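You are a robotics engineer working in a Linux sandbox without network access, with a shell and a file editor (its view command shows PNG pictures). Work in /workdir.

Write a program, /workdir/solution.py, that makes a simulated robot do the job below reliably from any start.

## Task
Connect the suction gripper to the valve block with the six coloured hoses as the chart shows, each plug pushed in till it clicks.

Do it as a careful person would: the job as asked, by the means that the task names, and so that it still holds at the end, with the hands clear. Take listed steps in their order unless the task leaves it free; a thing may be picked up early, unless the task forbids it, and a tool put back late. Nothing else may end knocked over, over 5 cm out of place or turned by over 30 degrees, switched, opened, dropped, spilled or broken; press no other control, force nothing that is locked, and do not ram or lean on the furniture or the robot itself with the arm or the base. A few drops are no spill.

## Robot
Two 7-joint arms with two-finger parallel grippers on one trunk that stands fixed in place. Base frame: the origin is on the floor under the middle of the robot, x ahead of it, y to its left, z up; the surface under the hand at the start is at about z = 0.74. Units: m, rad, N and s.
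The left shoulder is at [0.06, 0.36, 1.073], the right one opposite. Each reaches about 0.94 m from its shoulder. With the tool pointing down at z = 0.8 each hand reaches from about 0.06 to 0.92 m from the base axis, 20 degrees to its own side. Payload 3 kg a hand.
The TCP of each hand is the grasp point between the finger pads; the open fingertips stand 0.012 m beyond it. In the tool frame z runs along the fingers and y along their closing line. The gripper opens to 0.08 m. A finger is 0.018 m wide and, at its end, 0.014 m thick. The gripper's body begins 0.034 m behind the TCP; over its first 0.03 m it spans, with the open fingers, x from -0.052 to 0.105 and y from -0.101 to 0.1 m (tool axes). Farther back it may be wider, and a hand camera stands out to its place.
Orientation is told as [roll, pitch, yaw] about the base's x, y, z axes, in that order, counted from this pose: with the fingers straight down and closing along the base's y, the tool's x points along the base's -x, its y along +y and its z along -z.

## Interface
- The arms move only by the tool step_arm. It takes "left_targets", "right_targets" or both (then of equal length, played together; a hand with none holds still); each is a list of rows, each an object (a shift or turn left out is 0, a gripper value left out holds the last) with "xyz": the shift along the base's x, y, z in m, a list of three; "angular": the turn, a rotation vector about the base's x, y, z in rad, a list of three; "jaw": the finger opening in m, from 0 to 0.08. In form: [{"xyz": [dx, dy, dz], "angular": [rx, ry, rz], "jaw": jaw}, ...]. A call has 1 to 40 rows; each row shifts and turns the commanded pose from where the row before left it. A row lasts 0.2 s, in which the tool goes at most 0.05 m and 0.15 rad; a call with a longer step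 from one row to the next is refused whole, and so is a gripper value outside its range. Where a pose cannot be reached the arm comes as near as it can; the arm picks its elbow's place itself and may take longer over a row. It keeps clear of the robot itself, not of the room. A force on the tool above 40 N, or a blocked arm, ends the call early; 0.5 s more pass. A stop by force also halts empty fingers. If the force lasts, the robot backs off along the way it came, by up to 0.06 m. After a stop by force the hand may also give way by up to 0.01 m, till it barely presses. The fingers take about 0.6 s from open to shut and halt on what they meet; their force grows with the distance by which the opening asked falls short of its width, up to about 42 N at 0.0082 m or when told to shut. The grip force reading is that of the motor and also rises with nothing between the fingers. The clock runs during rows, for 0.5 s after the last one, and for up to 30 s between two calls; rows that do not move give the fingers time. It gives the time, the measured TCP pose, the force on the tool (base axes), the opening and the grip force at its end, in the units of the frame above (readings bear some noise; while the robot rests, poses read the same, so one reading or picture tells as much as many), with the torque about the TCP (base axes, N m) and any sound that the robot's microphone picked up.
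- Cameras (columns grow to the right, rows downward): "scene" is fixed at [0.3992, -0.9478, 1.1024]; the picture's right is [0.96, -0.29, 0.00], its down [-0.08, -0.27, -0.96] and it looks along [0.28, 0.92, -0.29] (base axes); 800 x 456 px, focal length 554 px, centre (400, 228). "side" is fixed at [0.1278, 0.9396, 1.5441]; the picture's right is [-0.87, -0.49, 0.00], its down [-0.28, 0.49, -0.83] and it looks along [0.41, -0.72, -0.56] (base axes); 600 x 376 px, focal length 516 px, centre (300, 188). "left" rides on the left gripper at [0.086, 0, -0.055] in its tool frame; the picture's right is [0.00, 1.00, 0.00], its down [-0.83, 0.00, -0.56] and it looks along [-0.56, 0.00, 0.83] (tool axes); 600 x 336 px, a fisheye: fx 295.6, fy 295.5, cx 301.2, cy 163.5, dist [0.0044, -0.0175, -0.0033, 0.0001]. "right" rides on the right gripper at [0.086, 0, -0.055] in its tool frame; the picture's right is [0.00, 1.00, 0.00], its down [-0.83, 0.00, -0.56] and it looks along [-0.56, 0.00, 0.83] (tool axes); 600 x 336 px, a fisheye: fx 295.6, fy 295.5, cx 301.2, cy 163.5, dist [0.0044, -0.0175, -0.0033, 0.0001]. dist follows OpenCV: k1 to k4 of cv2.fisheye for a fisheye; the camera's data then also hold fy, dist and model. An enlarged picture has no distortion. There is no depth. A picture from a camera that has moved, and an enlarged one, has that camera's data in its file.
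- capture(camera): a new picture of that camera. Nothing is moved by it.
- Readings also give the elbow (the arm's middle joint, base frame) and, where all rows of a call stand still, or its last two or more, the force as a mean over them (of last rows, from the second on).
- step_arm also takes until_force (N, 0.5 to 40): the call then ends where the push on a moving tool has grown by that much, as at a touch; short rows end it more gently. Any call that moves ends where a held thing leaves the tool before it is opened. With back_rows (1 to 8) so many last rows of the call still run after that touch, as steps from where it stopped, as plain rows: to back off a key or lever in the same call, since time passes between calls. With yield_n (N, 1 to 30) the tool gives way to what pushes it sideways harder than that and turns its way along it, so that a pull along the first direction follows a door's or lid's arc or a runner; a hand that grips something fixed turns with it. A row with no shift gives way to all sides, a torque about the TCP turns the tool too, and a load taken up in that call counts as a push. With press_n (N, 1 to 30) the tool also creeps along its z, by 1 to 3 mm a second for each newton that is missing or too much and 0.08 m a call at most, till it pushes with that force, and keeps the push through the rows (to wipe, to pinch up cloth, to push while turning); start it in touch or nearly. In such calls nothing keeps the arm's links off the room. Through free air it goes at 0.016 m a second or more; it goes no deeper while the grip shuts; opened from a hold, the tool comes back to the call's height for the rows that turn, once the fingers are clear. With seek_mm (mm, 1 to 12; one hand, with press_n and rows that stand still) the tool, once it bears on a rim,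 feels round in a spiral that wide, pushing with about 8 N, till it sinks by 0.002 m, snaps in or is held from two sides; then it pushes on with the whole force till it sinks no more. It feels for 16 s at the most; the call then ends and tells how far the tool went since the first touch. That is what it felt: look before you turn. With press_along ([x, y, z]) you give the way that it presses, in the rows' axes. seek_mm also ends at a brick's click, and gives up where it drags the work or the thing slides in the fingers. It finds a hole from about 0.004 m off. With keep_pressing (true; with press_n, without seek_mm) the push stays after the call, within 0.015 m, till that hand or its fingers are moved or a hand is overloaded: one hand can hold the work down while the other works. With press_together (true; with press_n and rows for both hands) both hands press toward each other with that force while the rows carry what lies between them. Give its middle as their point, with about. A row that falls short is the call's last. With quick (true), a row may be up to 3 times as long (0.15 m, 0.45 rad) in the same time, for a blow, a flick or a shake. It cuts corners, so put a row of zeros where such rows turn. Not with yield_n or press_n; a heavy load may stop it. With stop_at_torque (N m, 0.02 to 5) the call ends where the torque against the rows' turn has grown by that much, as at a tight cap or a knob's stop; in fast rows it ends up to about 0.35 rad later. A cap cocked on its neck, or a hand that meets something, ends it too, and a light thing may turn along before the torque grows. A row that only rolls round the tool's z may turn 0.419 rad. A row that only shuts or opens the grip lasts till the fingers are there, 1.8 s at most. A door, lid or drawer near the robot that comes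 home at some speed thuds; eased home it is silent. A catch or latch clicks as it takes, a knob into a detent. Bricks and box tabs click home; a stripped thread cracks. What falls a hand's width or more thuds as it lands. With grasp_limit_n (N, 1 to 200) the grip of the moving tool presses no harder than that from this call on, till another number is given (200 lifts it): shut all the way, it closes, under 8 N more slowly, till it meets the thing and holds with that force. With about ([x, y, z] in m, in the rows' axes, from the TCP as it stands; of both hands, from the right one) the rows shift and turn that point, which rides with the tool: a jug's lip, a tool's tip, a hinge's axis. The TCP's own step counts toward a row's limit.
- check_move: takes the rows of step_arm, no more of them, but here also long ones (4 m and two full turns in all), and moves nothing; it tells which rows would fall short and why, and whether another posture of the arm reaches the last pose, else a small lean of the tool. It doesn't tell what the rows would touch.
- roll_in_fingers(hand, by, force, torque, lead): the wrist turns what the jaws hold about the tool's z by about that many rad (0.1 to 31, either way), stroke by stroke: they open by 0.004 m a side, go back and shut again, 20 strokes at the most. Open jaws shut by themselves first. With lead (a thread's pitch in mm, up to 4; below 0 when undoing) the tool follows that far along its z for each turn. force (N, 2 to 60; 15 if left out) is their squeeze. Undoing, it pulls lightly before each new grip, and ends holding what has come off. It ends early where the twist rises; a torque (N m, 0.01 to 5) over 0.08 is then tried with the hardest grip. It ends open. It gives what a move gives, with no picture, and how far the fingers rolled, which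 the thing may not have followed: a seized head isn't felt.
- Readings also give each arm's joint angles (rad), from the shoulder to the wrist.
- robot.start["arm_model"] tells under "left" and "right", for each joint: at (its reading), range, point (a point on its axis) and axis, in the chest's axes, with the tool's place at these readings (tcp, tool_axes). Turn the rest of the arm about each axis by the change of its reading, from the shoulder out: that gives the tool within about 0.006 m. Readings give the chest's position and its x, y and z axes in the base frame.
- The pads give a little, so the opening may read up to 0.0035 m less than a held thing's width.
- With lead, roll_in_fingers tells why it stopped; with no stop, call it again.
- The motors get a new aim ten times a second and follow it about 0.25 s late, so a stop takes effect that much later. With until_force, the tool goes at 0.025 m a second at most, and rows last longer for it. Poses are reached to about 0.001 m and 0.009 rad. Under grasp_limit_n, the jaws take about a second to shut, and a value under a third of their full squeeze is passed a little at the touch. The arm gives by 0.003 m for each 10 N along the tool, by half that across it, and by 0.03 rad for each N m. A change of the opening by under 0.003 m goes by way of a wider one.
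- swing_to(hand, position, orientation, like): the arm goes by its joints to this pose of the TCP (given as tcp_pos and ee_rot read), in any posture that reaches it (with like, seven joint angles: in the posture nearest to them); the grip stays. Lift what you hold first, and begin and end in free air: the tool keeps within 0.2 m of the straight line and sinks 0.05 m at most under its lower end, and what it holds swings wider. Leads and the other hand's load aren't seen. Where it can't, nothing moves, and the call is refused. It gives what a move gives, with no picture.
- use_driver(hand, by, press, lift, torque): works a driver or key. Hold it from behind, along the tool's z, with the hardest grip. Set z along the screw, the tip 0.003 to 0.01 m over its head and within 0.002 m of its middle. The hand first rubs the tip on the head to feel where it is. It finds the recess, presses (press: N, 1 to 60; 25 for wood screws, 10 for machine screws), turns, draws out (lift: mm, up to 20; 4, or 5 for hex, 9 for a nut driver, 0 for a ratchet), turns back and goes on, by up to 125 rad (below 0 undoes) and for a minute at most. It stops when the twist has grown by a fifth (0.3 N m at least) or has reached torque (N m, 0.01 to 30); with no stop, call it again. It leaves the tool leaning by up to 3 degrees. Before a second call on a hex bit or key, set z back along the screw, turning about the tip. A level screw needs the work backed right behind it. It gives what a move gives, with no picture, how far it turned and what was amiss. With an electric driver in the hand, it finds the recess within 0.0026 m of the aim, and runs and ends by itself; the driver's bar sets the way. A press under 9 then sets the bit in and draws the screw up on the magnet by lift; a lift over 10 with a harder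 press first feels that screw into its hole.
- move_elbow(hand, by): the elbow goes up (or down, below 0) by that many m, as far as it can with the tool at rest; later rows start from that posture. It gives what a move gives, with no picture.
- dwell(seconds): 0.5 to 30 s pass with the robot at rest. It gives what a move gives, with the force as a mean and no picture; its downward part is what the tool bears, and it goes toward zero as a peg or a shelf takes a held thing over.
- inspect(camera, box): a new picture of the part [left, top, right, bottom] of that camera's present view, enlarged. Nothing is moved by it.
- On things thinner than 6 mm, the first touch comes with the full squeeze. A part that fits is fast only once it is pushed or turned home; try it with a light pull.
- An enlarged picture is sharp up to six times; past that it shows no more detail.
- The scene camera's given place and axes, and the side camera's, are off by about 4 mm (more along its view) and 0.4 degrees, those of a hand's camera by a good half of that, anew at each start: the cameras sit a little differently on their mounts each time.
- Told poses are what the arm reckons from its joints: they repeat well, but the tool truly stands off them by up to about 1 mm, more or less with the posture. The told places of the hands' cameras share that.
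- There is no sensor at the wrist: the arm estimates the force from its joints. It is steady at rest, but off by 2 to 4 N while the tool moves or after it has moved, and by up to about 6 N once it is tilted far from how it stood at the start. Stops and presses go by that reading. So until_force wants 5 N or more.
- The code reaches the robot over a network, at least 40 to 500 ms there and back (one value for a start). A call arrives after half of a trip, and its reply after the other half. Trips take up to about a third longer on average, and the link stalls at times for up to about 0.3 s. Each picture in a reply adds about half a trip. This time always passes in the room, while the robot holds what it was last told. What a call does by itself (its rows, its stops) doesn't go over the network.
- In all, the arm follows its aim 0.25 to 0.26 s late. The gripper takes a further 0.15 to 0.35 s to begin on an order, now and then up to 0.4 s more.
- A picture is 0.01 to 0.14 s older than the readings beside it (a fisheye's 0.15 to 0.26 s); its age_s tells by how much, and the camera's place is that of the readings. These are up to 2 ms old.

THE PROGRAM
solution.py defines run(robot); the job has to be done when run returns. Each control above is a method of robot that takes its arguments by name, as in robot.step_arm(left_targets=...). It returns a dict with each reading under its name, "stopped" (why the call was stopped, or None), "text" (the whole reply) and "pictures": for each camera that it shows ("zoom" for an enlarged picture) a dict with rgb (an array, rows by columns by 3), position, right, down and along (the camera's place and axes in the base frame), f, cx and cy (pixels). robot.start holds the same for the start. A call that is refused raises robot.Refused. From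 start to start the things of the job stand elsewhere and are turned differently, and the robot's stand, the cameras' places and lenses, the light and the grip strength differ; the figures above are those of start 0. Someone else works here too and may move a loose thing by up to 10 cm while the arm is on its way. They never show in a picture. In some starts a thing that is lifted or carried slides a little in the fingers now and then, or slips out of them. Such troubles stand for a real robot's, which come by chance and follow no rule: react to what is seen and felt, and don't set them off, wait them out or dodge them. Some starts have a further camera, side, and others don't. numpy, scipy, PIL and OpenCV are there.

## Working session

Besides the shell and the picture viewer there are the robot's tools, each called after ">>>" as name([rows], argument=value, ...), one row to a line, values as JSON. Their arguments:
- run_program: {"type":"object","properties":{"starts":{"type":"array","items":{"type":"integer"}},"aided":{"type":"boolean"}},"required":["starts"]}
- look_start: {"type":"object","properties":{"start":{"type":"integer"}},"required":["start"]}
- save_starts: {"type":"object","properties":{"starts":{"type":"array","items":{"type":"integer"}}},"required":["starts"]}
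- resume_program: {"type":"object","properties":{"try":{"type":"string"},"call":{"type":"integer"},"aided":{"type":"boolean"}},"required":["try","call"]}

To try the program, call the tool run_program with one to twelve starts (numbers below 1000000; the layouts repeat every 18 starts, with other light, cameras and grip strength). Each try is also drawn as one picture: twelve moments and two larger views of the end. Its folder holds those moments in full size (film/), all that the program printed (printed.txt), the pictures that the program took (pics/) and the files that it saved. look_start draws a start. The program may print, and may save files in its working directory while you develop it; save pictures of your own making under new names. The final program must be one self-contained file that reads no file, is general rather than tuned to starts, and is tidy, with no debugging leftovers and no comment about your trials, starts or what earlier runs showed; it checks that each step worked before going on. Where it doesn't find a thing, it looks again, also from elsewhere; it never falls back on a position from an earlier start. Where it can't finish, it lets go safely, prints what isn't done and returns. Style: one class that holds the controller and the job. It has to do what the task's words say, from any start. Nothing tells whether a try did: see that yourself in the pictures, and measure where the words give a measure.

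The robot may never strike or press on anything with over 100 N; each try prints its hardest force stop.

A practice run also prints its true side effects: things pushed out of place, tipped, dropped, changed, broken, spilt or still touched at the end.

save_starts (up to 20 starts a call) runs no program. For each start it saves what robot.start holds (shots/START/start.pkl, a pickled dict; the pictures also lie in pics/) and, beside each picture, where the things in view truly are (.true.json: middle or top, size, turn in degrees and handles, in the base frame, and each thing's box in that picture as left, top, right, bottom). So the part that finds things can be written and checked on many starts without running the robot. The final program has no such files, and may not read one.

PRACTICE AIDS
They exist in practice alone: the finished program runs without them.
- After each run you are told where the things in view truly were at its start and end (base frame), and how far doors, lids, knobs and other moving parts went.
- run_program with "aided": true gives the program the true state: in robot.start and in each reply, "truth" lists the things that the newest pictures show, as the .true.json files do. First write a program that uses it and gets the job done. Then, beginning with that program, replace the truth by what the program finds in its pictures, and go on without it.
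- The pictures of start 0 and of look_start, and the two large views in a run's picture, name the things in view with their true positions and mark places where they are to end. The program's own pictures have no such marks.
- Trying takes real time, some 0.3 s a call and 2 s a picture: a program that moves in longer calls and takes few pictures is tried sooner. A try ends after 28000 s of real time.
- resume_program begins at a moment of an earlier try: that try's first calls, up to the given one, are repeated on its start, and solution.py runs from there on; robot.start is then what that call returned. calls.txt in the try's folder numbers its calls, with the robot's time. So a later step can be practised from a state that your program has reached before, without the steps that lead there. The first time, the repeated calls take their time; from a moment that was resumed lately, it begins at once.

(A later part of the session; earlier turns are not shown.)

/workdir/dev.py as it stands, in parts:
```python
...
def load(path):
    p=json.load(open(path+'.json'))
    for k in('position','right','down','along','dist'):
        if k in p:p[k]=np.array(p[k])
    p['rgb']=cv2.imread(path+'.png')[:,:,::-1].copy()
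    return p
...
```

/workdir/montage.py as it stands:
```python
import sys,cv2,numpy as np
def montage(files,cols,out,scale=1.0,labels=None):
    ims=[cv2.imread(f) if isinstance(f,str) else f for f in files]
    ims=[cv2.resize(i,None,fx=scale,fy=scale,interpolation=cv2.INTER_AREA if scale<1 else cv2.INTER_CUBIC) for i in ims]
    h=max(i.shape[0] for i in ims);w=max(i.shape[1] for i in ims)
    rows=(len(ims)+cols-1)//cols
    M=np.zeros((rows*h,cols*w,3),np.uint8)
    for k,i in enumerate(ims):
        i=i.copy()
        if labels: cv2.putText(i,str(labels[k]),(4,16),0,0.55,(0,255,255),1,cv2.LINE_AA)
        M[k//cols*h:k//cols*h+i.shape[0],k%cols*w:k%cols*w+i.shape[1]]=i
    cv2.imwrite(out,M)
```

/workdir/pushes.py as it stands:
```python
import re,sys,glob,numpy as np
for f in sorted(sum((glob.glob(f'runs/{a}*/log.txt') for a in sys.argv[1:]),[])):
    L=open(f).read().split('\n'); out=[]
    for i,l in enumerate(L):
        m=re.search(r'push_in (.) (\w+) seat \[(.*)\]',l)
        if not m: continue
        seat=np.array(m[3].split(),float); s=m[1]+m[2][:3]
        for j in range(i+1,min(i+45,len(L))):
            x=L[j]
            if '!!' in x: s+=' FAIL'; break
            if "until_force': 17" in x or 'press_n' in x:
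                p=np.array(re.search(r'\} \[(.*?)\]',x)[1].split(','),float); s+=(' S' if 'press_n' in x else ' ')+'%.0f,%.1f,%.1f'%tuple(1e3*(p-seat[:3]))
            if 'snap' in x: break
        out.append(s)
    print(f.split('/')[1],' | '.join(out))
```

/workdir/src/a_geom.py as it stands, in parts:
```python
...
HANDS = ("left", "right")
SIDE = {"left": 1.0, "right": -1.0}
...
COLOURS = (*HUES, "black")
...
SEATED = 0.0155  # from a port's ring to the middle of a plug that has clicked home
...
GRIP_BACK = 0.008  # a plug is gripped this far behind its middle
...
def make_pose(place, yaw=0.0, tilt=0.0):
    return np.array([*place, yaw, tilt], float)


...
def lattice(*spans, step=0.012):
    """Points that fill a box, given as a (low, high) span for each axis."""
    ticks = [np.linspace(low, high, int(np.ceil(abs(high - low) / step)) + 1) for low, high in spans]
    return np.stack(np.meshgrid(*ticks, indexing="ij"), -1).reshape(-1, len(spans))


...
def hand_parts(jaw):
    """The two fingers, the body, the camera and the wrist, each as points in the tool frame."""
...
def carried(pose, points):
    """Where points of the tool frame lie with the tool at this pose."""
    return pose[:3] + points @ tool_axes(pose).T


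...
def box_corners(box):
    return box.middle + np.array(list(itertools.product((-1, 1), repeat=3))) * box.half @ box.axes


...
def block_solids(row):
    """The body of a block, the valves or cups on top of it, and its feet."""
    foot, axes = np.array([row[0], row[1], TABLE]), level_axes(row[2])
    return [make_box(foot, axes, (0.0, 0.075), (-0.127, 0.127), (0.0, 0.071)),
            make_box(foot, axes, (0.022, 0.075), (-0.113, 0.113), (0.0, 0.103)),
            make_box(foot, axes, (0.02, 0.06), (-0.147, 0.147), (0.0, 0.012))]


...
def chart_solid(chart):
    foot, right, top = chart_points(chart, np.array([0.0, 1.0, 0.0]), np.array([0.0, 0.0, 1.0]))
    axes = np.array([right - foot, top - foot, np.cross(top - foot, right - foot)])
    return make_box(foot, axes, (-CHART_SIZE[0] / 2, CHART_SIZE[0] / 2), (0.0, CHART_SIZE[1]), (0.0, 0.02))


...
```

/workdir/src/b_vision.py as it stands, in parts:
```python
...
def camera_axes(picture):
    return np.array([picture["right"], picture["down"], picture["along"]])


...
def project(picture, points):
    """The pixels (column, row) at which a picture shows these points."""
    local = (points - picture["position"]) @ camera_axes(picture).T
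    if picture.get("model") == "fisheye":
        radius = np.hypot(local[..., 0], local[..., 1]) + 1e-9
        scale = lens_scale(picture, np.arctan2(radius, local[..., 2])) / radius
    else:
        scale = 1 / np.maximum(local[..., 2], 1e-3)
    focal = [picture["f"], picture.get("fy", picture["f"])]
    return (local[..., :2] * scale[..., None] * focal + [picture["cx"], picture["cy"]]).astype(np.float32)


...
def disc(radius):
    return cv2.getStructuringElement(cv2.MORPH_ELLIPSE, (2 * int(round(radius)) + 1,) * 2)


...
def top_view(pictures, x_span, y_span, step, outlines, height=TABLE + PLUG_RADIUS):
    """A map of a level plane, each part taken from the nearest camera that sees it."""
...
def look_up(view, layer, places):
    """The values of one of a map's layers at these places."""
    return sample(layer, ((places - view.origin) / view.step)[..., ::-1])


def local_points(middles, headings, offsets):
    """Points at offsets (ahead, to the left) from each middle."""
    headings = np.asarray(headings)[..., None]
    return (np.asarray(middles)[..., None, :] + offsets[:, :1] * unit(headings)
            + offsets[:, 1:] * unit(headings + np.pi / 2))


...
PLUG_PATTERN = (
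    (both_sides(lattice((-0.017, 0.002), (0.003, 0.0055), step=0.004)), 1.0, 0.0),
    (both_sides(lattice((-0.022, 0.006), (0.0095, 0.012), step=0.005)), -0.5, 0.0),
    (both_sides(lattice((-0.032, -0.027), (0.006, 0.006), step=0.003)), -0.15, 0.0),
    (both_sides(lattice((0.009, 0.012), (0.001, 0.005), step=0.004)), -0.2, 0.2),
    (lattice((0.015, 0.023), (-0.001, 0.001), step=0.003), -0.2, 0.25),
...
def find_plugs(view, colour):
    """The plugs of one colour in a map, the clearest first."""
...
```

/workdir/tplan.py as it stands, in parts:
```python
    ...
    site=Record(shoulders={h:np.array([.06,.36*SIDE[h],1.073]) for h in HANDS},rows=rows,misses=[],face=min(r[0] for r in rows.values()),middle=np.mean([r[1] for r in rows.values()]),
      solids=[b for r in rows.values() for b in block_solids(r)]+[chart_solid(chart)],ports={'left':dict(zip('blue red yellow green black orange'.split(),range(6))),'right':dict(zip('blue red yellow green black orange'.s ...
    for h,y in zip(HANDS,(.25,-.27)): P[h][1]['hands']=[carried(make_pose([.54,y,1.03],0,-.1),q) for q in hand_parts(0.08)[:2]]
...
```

```bash
cd /workdir; python -c "
from montage import montage; import glob
g=lambda s,k:glob.glob('runs/008_start%d/m%03d*'%(s,k))[0]
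f=[g(0,k) for k in (3,6,14,17)]+[g(6,38),g(6,41)]
montage(f,2,'v/a.png',0.8,[x[-20:] for x in f])
f=[g(0,k) for k in (7,24,27,29)]+[g(6,44),g(6,47),g(5,12),g(5,2)]
montage(f,8,'v/b.png',0.95,[x[-20:-10] for x in f])"; ls runs/008_start0/ | tr '\n' ' ' | cut -c1-600;  awk '$1>400 && $1<409' runs/008_start0/log.txt | cut -c1-170; awk '$1>103 && $1<111' runs/008_start0/log.txt | cut -c1-170
```

```text
calls.txt film film.png log.txt m001_next.jpg m002_close.jpg m003_map.jpg m004_close.jpg m005_close.jpg m006_map.jpg m007_close.jpg m008_map.jpg m009_close.jpg m010_map.jpg m011_close.jpg m012_next.jpg m013_close.jpg m014_map.jpg m015_close.jpg m016_close.jpg m017_map.jpg m018_close.jpg m019_next.jpg m020_close.jpg m021_map.jpg m022_close.jpg m023_next.jpg m024_close.jpg m025_close.jpg m026_map.jpg m027_close.jpg m028_map.jpg m029_close.jpg m030_map.jpg m031_map.jpg m032_next.jpg m033_close.jpg m034_close.jpg m035_next.jpg m036_close.jpg m037_close.jpg pics printed.txt solution.py 
 400.9     #181 l n=23  [0.6123, 0.0432, 0.8076] [0.005, -0.004, 1.654] err [-0.2  4.  -4.4] F [1.5, -0.4, -0.5] w 0.0129
 400.9     #181 r n=23  [0.6233, -0.4585, 0.8138] [0.0, -0.255, -1.523] err [-1.4 -0.3 -0.9] F [0.3, -1.1, 0.8] w 0.0264
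 400.9 close l green hose [0.616 0.046 0.752 1.6   0.   ] d=0.107 jaw=0.013 c=2.43 None m024_close.jpg
 402.1     #183 l n=2  [0.615, 0.0501, 0.7882] [0.008, -0.007, 1.6] err [-1.1  4.3 -3.8] F [1.6, -0.1, -0.5] w 0.0129
 403.3     #184 l n=3  [0.6155, 0.0498, 0.7681] [0.008, -0.007, 1.6] err [-0.6  4.  -3.9] F [1.3, -0.1, -1.3] w 0.0129
 404.3     #185 l n=2  [0.616, 0.0452, 0.772] [0.001, 0.005, 1.601] err [-0.1 -0.6  0. ] F [1.3, 0.6, -1.9] w 0.0129
 407.2     #186 l n=12 {'until_force': 8} [0.617, 0.0458, 0.7574] [0.001, 0.004, 1.601] err [0.9 0.  5.4] F [2.7, 0.3, 1.6] w 0.0129
 408.4     #187 l n=3  [0.6159, 0.0455, 0.8164] [0.003, 0.005, 1.601] err [-1.1 -0.3 -1. ] F [1.8, 0.0, -1.0] w 0.0129
 408.4 MISSED l None
 408.4 close r green READY [ 0.625 -0.461  0.755 -1.525  0.26 ] d=0.008 jaw=0.026 c=0.03 1.48 m025_close.jpg
 103.4     #50 r n=19  [0.5943, -0.4687, 0.8154] [-0.002, -0.253, -1.108] err [0.7 0.5 0.7] F [-0.3, -0.2, -0.3] w 0.0226
 103.4 close r yellow READY [ 0.595 -0.47   0.755 -1.114  0.26 ] d=0.008 jaw=0.022 c=1.03 1.48 m007_close.jpg
 104.6     #52 r n=2  [0.5954, -0.4697, 0.7956] [0.002, -0.258, -1.11] err [0.5 0.6 0.9] F [0.3, -0.4, -1.1] w 0.0226
 105.8     #53 r n=3  [0.5956, -0.4695, 0.7757] [0.0, -0.258, -1.112] err [0.7 0.8 1. ] F [-0.5, -0.8, -0.3] w 0.0226
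 106.8     #54 r n=2  [0.5954, -0.4702, 0.7747] [0.0, -0.258, -1.112] err [ 0.5  0.1 -0. ] F [-0.7, -0.6, -0.3] w 0.0226
 109.5     #55 r n=12 {'until_force': 8} [0.5954, -0.4701, 0.7629] [0.004, -0.259, -1.112] err [0.5 0.2 8.2] F [-0.5, -0.4, 1.4] w 0.0224
 110.7     #56 r n=3  [0.5946, -0.4707, 0.8217] [0.0, -0.257, -1.112] err [-0.8 -0.6 -1.2] F [-0.5, -1.2, 0.2] w 0.0226
 110.7 MISSED r None
```

View /workdir/v/b.png

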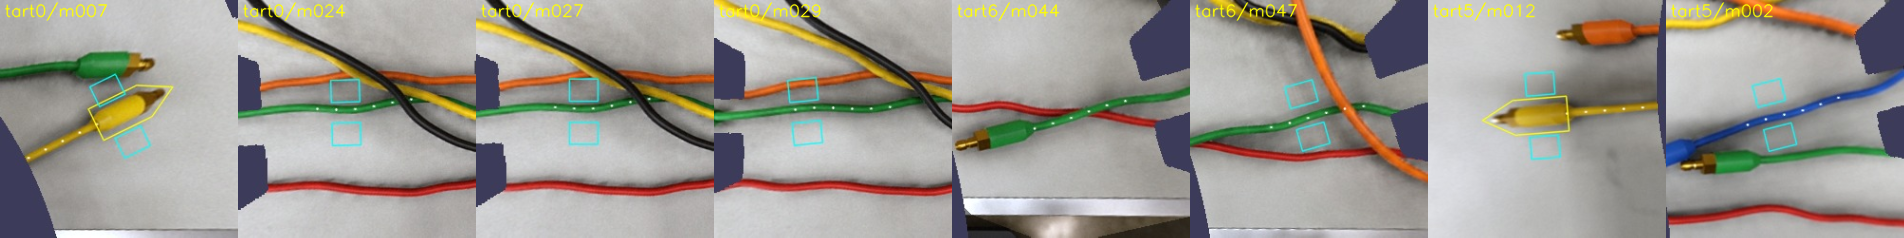

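```bash
cd /workdir
W=150 ./hl 008 6 560 692 | grep -v "gripped" | tail -12; W=150 ./hl 008 5 400 560 | grep -v "gripped\|snap" | tail -12; python -c "
from montage import montage; import glob
g=lambda s,k:glob.glob('runs/008_start%d/m%03d*'%(s,k))[0]
f=[g(6,k) for k in (35,36,37)]+[g(5,k) for k in (24,25,26)]
montage(f,3,'v/a.png',0.62,[x[-20:] for x in f])"
```

```text
 583.7 lay_out right {'afresh': False}
 583.7 laying {'r': ([0.694, -0.442, 0.772, -1.571, 0. ]), 'l': ([0.634, 0.043, 0.82 , 1.571, 0.26 ])}
 602.7 lay_out left {'afresh': True}
 602.7 laying {'l': ([0.634, 0.422, 0.775, 1.571, 0.26 ])}
 ['heard: thud, thud, thud']
 633.0 put_down 
 650.2 NEXT orange call 242 m035_next.jpg
 650.2 take {'l': 'orange READY [0.589 0.231 0.755 1.596 0.26 ] d=0.008 jaw=0.026 c=0.03', 'r': 'orange READY [0.655 -0.365 0.755 -1.307 0.26 ] d=0.00
 663.4 close l orange READY [0.588 0.243 0.755 1.636 0.26 ] d=0.008 jaw=0.026 c=0.03 1.54 m036_close.jpg
 673.2 close r orange READY [0.658 -0.369 0.755 -1.322 0.26 ] d=0.008 jaw=0.023 c=0.22 1.49 m037_close.jpg
 683.5 carry_to_ports orange 
 691.2 push_in l orange seat [0.7508 0.0595 0.7827 -0.0003 0.26 ]
 449.6 close r orange hose [0.624 -0.128 0.752 -1.519 0. ] d=0.077 jaw=0.017 c=1.31 None m027_close.jpg
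 457.9 lay_out right {'afresh': False}
 457.9 laying {'r': ([0.633, -0.413, 0.773, -1.571, 0. ]), 'l': ([0.633, 0.047, 0.82 , 1.571, 0.26 ])}
 476.6 take {'r': 'orange plug [0.592 -0.482 0.752 0.376 0. ] d=0.008 jaw=0.026 c=1.03'}
 481.8 close r orange plug [0.593 -0.481 0.752 0.371 0. ] d=0.008 jaw=0.026 c=1.03 1.61 m029_close.jpg
 490.0 lay_out right {'afresh': False}
 490.0 laying {'r': ([0.633, -0.503, 0.773, 1.571, 0. ]), 'l': ([0.633, 0.017, 0.82 , 1.571, 0.26 ])}
 507.1 take {'r': 'orange READY [0.629 -0.537 0.755 -2.073 0.26 ] d=0.008 jaw=0.026 c=0.03'}
 515.0 close r orange READY [0.627 -0.537 0.755 -2.038 0.26 ] d=0.008 jaw=0.026 c=0.03 1.46 m031_close.jpg
 523.1 carry_to_ports orange 
 531.3 push_in l orange seat [0.7501 0.0595 0.7825 0.0044 0.26 ]
 ['the left tool went since the first touch: [0.0019, -0.0006, 0.0038]', 'stopped in row 3 (left hand): it sank and bears again, or is held from two s
```

View /workdir/v/a.png

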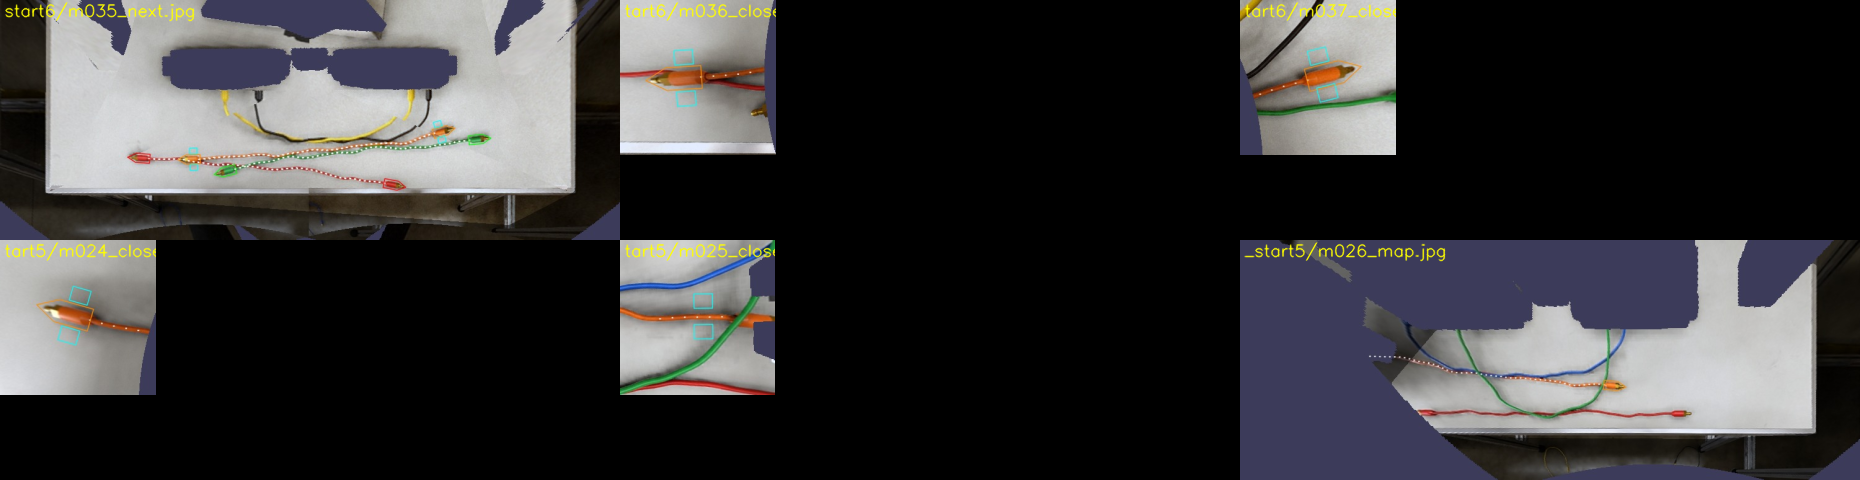

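```bash
cd /workdir
tail -6 runs/008_start6/log.txt | cut -c1-260; cat > offline.py <<'E'
import sys,glob,re,pickle
exec(open('/workdir/src/a_geom.py').read()+open('/workdir/src/b_vision.py').read()+open('/workdir/src/c_plan.py').read())
import dev
np.set_printoptions(precision=3,suppress=True)
def site_of(run):
    L=open(run+'/log.txt').read()
    arr=lambda t:np.array(t.replace(',',' ').split(),float)
    a=[arr(x) for x in re.findall(r'array\(\[(.*?)\]',re.search(r' blocks .*',L)[0])]
    chart=arr(re.findall(r'letters .* \[(.*?)\]\n',L)[-1])
    rows=dict(left=a[0],right=a[1]); c='blue red yellow green black orange'.split()
    return Record(shoulders={h:np.array([.06,.36*SIDE[h],1.073]) for h in HANDS},rows=rows,misses=[],face=min(r[0] for r in rows.values()),middle=np.mean([r[1] for r in rows.values()]),
      solids=[b for r in rows.values() for b in block_solids(r)]+[chart_solid(chart)],ports={'left':dict(zip(c,range(6))),'right':dict(zip(c,[2,0,4,1,5,3]))},err=dict(left=a[2],right=a[3]),seated=set())
def surveys(run,site):
    F=sorted(glob.glob(run+'/pics/*_left.json')+glob.glob(run+'/pics/*_right.json')); import json
    ok=[f for f in F if abs(json.load(open(f))['position'][0]-site.face+.36)<.004 and abs(json.load(open(f))['position'][2]-1.09)<.004 and '000_' not in f]
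    for f,g in zip(ok,ok[1:]):
        if 'left' in f and 'right' in g and F.index(g)==F.index(f)+1:
            P=[]
            for h,x in zip(HANDS,(f,g)):
                p=dev.load(x[:-5]); tcp=p['position']+[.086,0,-.055]; p['position']=p['position']+site.err[h]@camera_axes(p)
                p['hands']=[carried(make_pose(tcp),q) for q in hand_parts(0.08)[:2]]; P.append(p)
            yield f,top_view(P,(site.face-.38,site.face+.2),(site.middle-.75,site.middle+.75),.0015,[box_corners(b) for b in site.solids])
E
cat > /tmp/t.py <<'E'
import sys; sys.path.insert(0,'.')
exec(open('offline.py').read())
for s in (0,3,5,6):
    run=f'runs/008_start{s}'; site=site_of(run)
    for f,view in list(surveys(run,site))[:5]:
        msg=''
        for c in COLOURS:
            pl=find_plugs(view,c)
            if len(pl)>2 or (c=='black' and pl):
                V=view.image.max(2)
                msg+=' '+c[:3]+' '.join('(%.2f,%.2f c%.2f V%.2f br%.2f ah%.2f)'%(*p.middle,p.clarity,look_up(view,V,local_points(p.middle,p.heading,PLUG_PATTERN[0][0])).mean(),look_up(view,view.layers['brass'],local_points(p.middle,p.heading,PLUG_PATTERN[4][0])).mean(),look_up(view,cv2.dilate(view.layers[c],disc(3)),local_points(p.middle,p.heading,lattice((.033,.05),(0,0),step=.004))).mean()) for p in pl)
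        if msg: print(s,f[-14:-10],msg)
E
python /tmp/t.py
```

```text
 965.4 gripped l 0.0038
 965.4 lay_out left {'afresh': False}
 965.4 laying {'l': array([ 0.654,  0.247,  0.772, -1.571,  0.   ]), 'r': array([ 0.634, -0.107,  0.82 , -1.571,  0.26 ])}
 969.8     #362 l n=40  [0.6248, 0.1383, 0.9364] [-0.002, 0.002, -1.508] err [ -29.6 -114.4  123.8] F [0.2, -0.7, -2.0] w 0.0038
 969.8     #362 r n=40  [0.6357, -0.2678, 0.9326] [0.0, -0.25, -1.497] err [   1.3 -167.3  104.2] F [-1.0, 2.1, 0.6] w 0.0125
 969.8 END wall 2258
0 /016  ora(0.59,-0.28 c1.62 V1.08 br0.97 ah0.00) (0.65,0.33 c1.61 V1.06 br1.00 ah0.00) (0.64,0.19 c0.90 V0.72 br0.97 ah0.00) bla(0.73,-0.40 c1.47 V0.21 br1.00 ah0.00) (0.74,0.21 c1.38 V0.20 br0.85 ah0.00)
0 /036  red(0.57,-0.28 c1.62 V0.92 br1.00 ah0.00) (0.57,0.34 c1.61 V0.84 br0.98 ah0.00) (0.58,0.22 c0.91 V0.83 br1.00 ah0.00) ora(0.59,-0.28 c1.62 V1.08 br1.00 ah0.00) (0.64,0.33 c1.61 V1.05 br0.99 ah0.00) (0.64,0.05 c0.99 V0.90 br0.91 ah0.00) yel(0.62,0.44 c1.55 V1.09 br0.93 ah0.00) (0.74,0.15 c1.32 V1.04 br0.98 ah0.00) (0.74,0.08 c0.92 V0.84 br0.76 ah0.15) (0.71,0.05 c0.85 V0.94 br0.84 ah0.03) blu(0.66,0.19 c1.65 V0.86 br1.00 ah0.00) (0.69,-0.42 c1.61 V0.86 br0.99 ah0.00) (0.67,0.01 c0.86 V0.89 br0.25 ah0.00) bla(0.73,-0.40 c1.62 V0.21 br1.00 ah0.00) (0.75,0.21 c1.14 V0.22 br1.00 ah0.00) (0.74,0.08 c1.02 V0.56 br0.99 ah0.21)
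0 /117  ora(0.64,0.33 c1.62 V1.07 br1.00 ah0.00) (0.59,-0.28 c1.62 V1.08 br1.00 ah0.00) (0.64,-0.07 c0.96 V0.95 br1.00 ah0.00) (0.64,0.03 c0.81 V0.83 br0.94 ah0.00) yel(0.65,0.03 c0.97 V0.73 br0.88 ah0.05) (0.68,0.11 c0.90 V0.90 br0.77 ah0.03) (0.73,-0.30 c0.81 V0.84 br0.97 ah0.13) blu(0.66,0.19 c1.64 V0.81 br0.98 ah0.00) (0.69,-0.42 c1.61 V0.87 br0.99 ah0.00) (0.66,0.08 c0.97 V0.73 br0.98 ah0.13) (0.68,-0.28 c0.92 V0.82 br0.80 ah0.09) (0.66,-0.05 c0.87 V0.80 br0.97 ah0.00) bla(0.73,-0.40 c1.54 V0.23 br0.84 ah0.00) (0.75,0.21 c1.13 V0.23 br1.00 ah0.00)
0 /136  yel(0.65,0.02 c0.92 V0.73 br0.78 ah0.01) (0.67,0.11 c0.92 V0.92 br0.75 ah0.00) (0.66,-0.22 c0.81 V0.98 br0.76 ah0.00) blu(0.66,0.20 c1.64 V0.82 br0.99 ah0.00) (0.69,-0.42 c1.62 V0.87 br0.97 ah0.00) (0.66,-0.05 c0.97 V0.80 br1.00 ah0.00) (0.68,-0.28 c0.91 V0.84 br0.81 ah0.16) (0.67,-0.23 c0.90 V0.86 br0.60 ah0.12) (0.66,-0.01 c0.85 V0.62 br1.00 ah0.00) bla(0.71,-0.14 c1.58 V0.24 br0.98 ah0.00) (0.66,0.47 c1.55 V0.25 br0.95 ah0.00) (0.65,0.05 c0.92 V0.45 br1.00 ah0.00)
0 /182  blu(0.66,0.20 c1.64 V0.82 br1.00 ah0.00) (0.69,-0.42 c1.62 V0.88 br0.98 ah0.00) (0.66,0.08 c1.02 V0.73 br1.00 ah0.00) (0.66,-0.04 c0.97 V0.85 br0.99 ah0.00) (0.68,-0.29 c0.86 V0.70 br0.66 ah0.02)
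3 /017  ora(0.67,0.30 c1.45 V0.97 br0.94 ah0.00) (0.66,-0.31 c1.30 V0.97 br1.00 ah0.00) (0.67,0.24 c1.05 V0.53 br1.00 ah0.00) (0.65,-0.21 c0.95 V0.84 br0.95 ah0.00) (0.66,-0.04 c0.82 V0.67 br0.00 ah0.00) blu(0.72,-0.45 c1.50 V0.91 br0.98 ah0.00) (0.72,0.16 c1.46 V0.88 br1.00 ah0.00) (0.68,-0.11 c0.81 V0.79 br0.38 ah0.00) bla(0.66,0.24 c1.59 V0.22 br1.00 ah0.00) (0.68,-0.38 c1.54 V0.24 br0.99 ah0.00) (0.67,-0.15 c0.82 V0.54 br0.36 ah0.04)
3 /072  ora(0.67,0.30 c1.45 V1.01 br0.97 ah0.00) (0.67,-0.31 c1.09 V0.97 br0.67 ah0.00) (0.67,0.24 c1.05 V0.55 br1.00 ah0.00) (0.68,0.13 c1.00 V0.82 br1.00 ah0.61) (0.66,-0.23 c0.98 V0.70 br0.61 ah0.00) (0.65,-0.10 c0.95 V0.78 br0.59 ah0.00) yel(0.65,0.05 c0.98 V0.66 br0.65 ah0.18) (0.69,0.14 c0.96 V0.71 br0.65 ah0.00) (0.67,0.11 c0.90 V0.84 br0.86 ah0.16) (0.65,-0.19 c0.86 V0.83 br0.66 ah0.03) (0.67,-0.23 c0.81 V0.70 br0.63 ah0.06) bla(0.67,-0.38 c1.60 V0.22 br1.00 ah0.00) (0.66,0.24 c1.57 V0.22 br0.99 ah0.02) (0.66,-0.18 c0.96 V0.58 br0.78 ah0.00)
3 /106  ora(0.67,0.30 c1.45 V0.99 br0.96 ah0.00) (0.67,-0.32 c1.09 V0.95 br0.73 ah0.00) (0.67,0.24 c1.01 V0.51 br1.00 ah0.00) (0.69,0.15 c0.96 V0.78 br0.58 ah0.01) (0.66,-0.24 c0.94 V0.62 br0.61 ah0.00) (0.65,-0.10 c0.91 V0.82 br0.58 ah0.00) yel(0.70,0.14 c0.97 V0.72 br0.79 ah0.00) (0.65,0.03 c0.96 V0.66 br0.53 ah0.03) (0.66,0.08 c0.82 V0.72 br0.57 ah0.15) bla(0.66,0.24 c1.61 V0.20 br1.00 ah0.00) (0.68,-0.38 c1.59 V0.23 br1.00 ah0.00)
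3 /133  ora(0.55,-0.55 c1.46 V0.98 br0.95 ah0.00) (0.70,-0.11 c1.39 V0.97 br0.91 ah0.00) (0.51,-0.20 c0.95 V0.85 br0.83 ah0.00) yel(0.65,0.04 c0.86 V0.80 br0.40 ah0.03) (0.66,0.08 c0.84 V0.77 br0.44 ah0.07) (0.65,-0.12 c0.81 V0.78 br0.53 ah0.18) bla(0.68,-0.38 c1.60 V0.22 br1.00 ah0.00) (0.66,0.24 c1.57 V0.26 br1.00 ah0.00) (0.49,-0.39 c1.04 V0.16 br0.97 ah0.18) (0.65,-0.09 c0.85 V0.63 br0.98 ah0.55)
3 /137  ora(0.55,-0.55 c1.51 V1.00 br0.91 ah0.00) (0.70,-0.11 c1.45 V0.99 br0.76 ah0.00) (0.49,-0.22 c0.89 V0.48 br0.84 ah0.00) yel(0.65,-0.11 c0.91 V0.74 br0.66 ah0.29) (0.65,0.04 c0.86 V0.80 br0.39 ah0.06) (0.66,-0.21 c0.81 V0.93 br0.68 ah0.17) bla(0.68,-0.38 c1.60 V0.22 br1.00 ah0.00) (0.66,0.24 c1.56 V0.27 br1.00 ah0.00) (0.49,-0.39 c1.01 V0.16 br0.95 ah0.21)
5 /016  ora(0.63,-0.25 c1.61 V1.17 br0.96 ah0.00) (0.70,0.37 c1.42 V1.13 br0.68 ah0.00) (0.69,0.17 c1.03 V0.96 br1.00 ah0.01) bla(0.71,-0.36 c1.58 V0.22 br1.00 ah0.00) (0.73,0.26 c1.47 V0.26 br0.99 ah0.00) (0.70,-0.18 c0.97 V0.62 br0.99 ah0.31) (0.71,-0.06 c0.92 V0.62 br0.95 ah0.00) (0.49,0.30 c0.86 V0.20 br0.76 ah0.24)
5 /088  ora(0.62,-0.25 c1.62 V1.14 br1.00 ah0.00) (0.70,0.37 c1.41 V1.13 br0.79 ah0.00) (0.69,0.15 c1.03 V0.91 br0.91 ah0.00) (0.69,0.10 c1.00 V0.87 br0.99 ah0.00) (0.71,0.26 c0.92 V0.62 br1.00 ah0.00) yel(0.65,0.41 c1.51 V1.14 br0.88 ah0.00) (0.70,-0.20 c0.89 V0.80 br0.97 ah0.24) (0.71,-0.05 c0.86 V0.62 br0.75 ah0.04) bla(0.71,-0.36 c1.62 V0.20 br1.00 ah0.00) (0.71,-0.08 c1.01 V0.57 br0.97 ah0.00) (0.71,-0.23 c0.86 V0.49 br1.00 ah0.06) (0.72,0.26 c0.81 V0.41 br0.99 ah0.00)
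5 /121  ora(0.62,-0.25 c1.63 V1.15 br1.00 ah0.00) (0.70,0.37 c1.42 V1.12 br0.68 ah0.00) (0.69,0.09 c0.98 V0.85 br1.00 ah0.00) (0.69,0.17 c0.95 V0.88 br0.82 ah0.09) (0.71,0.26 c0.91 V0.68 br1.00 ah0.00) yel(0.65,0.41 c1.54 V1.14 br0.89 ah0.00) (0.69,-0.14 c0.87 V0.92 br0.78 ah0.12) (0.71,-0.05 c0.84 V0.62 br0.79 ah0.12) blu(0.71,-0.22 c1.08 V0.78 br1.00 ah0.00) (0.72,0.24 c0.83 V0.58 br0.00 ah0.00) (0.69,0.22 c0.81 V0.87 br0.30 ah0.00) bla(0.71,-0.36 c1.62 V0.19 br1.00 ah0.00) (0.71,-0.08 c1.01 V0.59 br1.00 ah0.00) (0.71,-0.03 c0.93 V0.68 br1.00 ah0.00) (0.71,-0.23 c0.86 V0.49 br1.00 ah0.00) (0.72,0.26 c0.84 V0.43 br1.00 ah0.00)
5 /147  bla(0.71,-0.36 c1.55 V0.22 br1.00 ah0.00) (0.73,0.26 c1.06 V0.48 br1.00 ah0.00)
5 /150  bla(0.71,-0.36 c1.56 V0.21 br1.00 ah0.00) (0.73,0.26 c1.04 V0.49 br1.00 ah0.00)
6 /017  red(0.55,-0.26 c1.60 V0.92 br0.89 ah0.00) (0.59,0.36 c1.58 V0.93 br0.93 ah0.00) (0.59,0.27 c0.86 V0.90 br0.69 ah0.84) yel(0.70,-0.28 c1.37 V1.10 br0.96 ah0.00) (0.78,0.34 c1.24 V1.10 br0.80 ah0.00) (0.77,0.29 c0.90 V0.79 br0.00 ah0.00) (0.74,0.07 c0.84 V0.87 br0.85 ah0.10) (0.74,-0.02 c0.83 V0.76 br0.94 ah0.12) bla(0.73,0.31 c1.62 V0.22 br1.00 ah0.00) (0.72,-0.30 c1.09 V0.25 br1.00 ah0.00)
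6 /038  red(0.55,-0.26 c1.62 V0.95 br1.00 ah0.00) (0.59,0.36 c1.58 V0.93 br0.96 ah0.00) (0.59,0.27 c0.98 V0.90 br0.95 ah0.37) yel(0.62,-0.57 c1.56 V1.09 br0.86 ah0.00) (0.72,0.01 c1.47 V1.13 br1.00 ah0.00) (0.68,-0.05 c0.83 V0.83 br0.00 ah0.02) blu(0.66,0.22 c1.64 V0.88 br1.00 ah0.00) (0.68,-0.40 c1.62 V0.88 br1.00 ah0.00) (0.67,-0.07 c0.88 V0.83 br0.90 ah0.00) bla(0.67,0.07 c1.59 V0.21 br1.00 ah0.13) (0.75,-0.53 c1.39 V0.25 br0.92 ah0.00) (0.68,-0.02 c0.94 V0.57 br0.94 ah0.90)
6 /121  red(0.59,0.36 c1.58 V0.92 br0.99 ah0.00) (0.52,-0.25 c1.57 V0.88 br1.00 ah0.00) (0.59,0.27 c0.96 V0.91 br0.96 ah0.45) blu(0.68,0.22 c1.64 V0.89 br1.00 ah0.00) (0.68,-0.40 c1.62 V0.84 br1.00 ah0.00) (0.65,-0.01 c0.93 V0.90 br0.70 ah0.00) (0.67,-0.22 c0.92 V0.83 br0.86 ah0.00) (0.66,0.10 c0.89 V0.70 br0.98 ah0.00) bla(0.75,-0.53 c1.42 V0.27 br0.87 ah0.00) (0.67,0.07 c1.26 V0.37 br1.00 ah0.14)
6 /182  ora(0.59,0.24 c1.60 V1.04 br1.00 ah0.05) (0.65,-0.37 c1.57 V1.06 br0.98 ah0.00) (0.63,-0.16 c0.86 V0.60 br0.98 ah0.04) (0.63,-0.19 c0.82 V0.61 br0.89 ah0.00) yel(0.66,0.07 c1.03 V0.78 br0.96 ah0.00) (0.64,-0.17 c0.87 V0.70 br0.72 ah0.00) (0.63,-0.13 c0.86 V0.70 br0.84 ah0.00) (0.63,-0.08 c0.84 V0.88 br0.86 ah0.70) blu(0.68,0.22 c1.63 V0.85 br1.00 ah0.00) (0.68,-0.40 c1.61 V0.85 br1.00 ah0.00) (0.65,0.00 c0.96 V0.85 br0.87 ah0.00) (0.66,0.06 c0.89 V0.69 br1.00 ah0.02) bla(0.65,0.02 c0.86 V0.51 br0.99 ah0.11)
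6 /188  ora(0.59,0.24 c1.61 V0.99 br0.97 ah0.03) (0.65,-0.37 c1.59 V1.03 br1.00 ah0.00) (0.63,-0.15 c0.89 V0.63 br0.90 ah0.01) yel(0.67,0.08 c0.96 V0.86 br0.92 ah0.00) (0.63,-0.13 c0.85 V0.68 br0.68 ah0.00) (0.65,-0.20 c0.83 V0.93 br0.64 ah0.00) blu(0.68,0.22 c1.64 V0.88 br1.00 ah0.00) (0.68,-0.40 c1.62 V0.84 br1.00 ah0.00) (0.65,0.00 c0.97 V0.82 br0.93 ah0.00) (0.66,0.09 c0.89 V0.76 br1.00 ah0.43) (0.66,0.06 c0.89 V0.67 br1.00 ah0.01) bla(0.65,0.02 c0.86 V0.48 br0.98 ah0.00)
```

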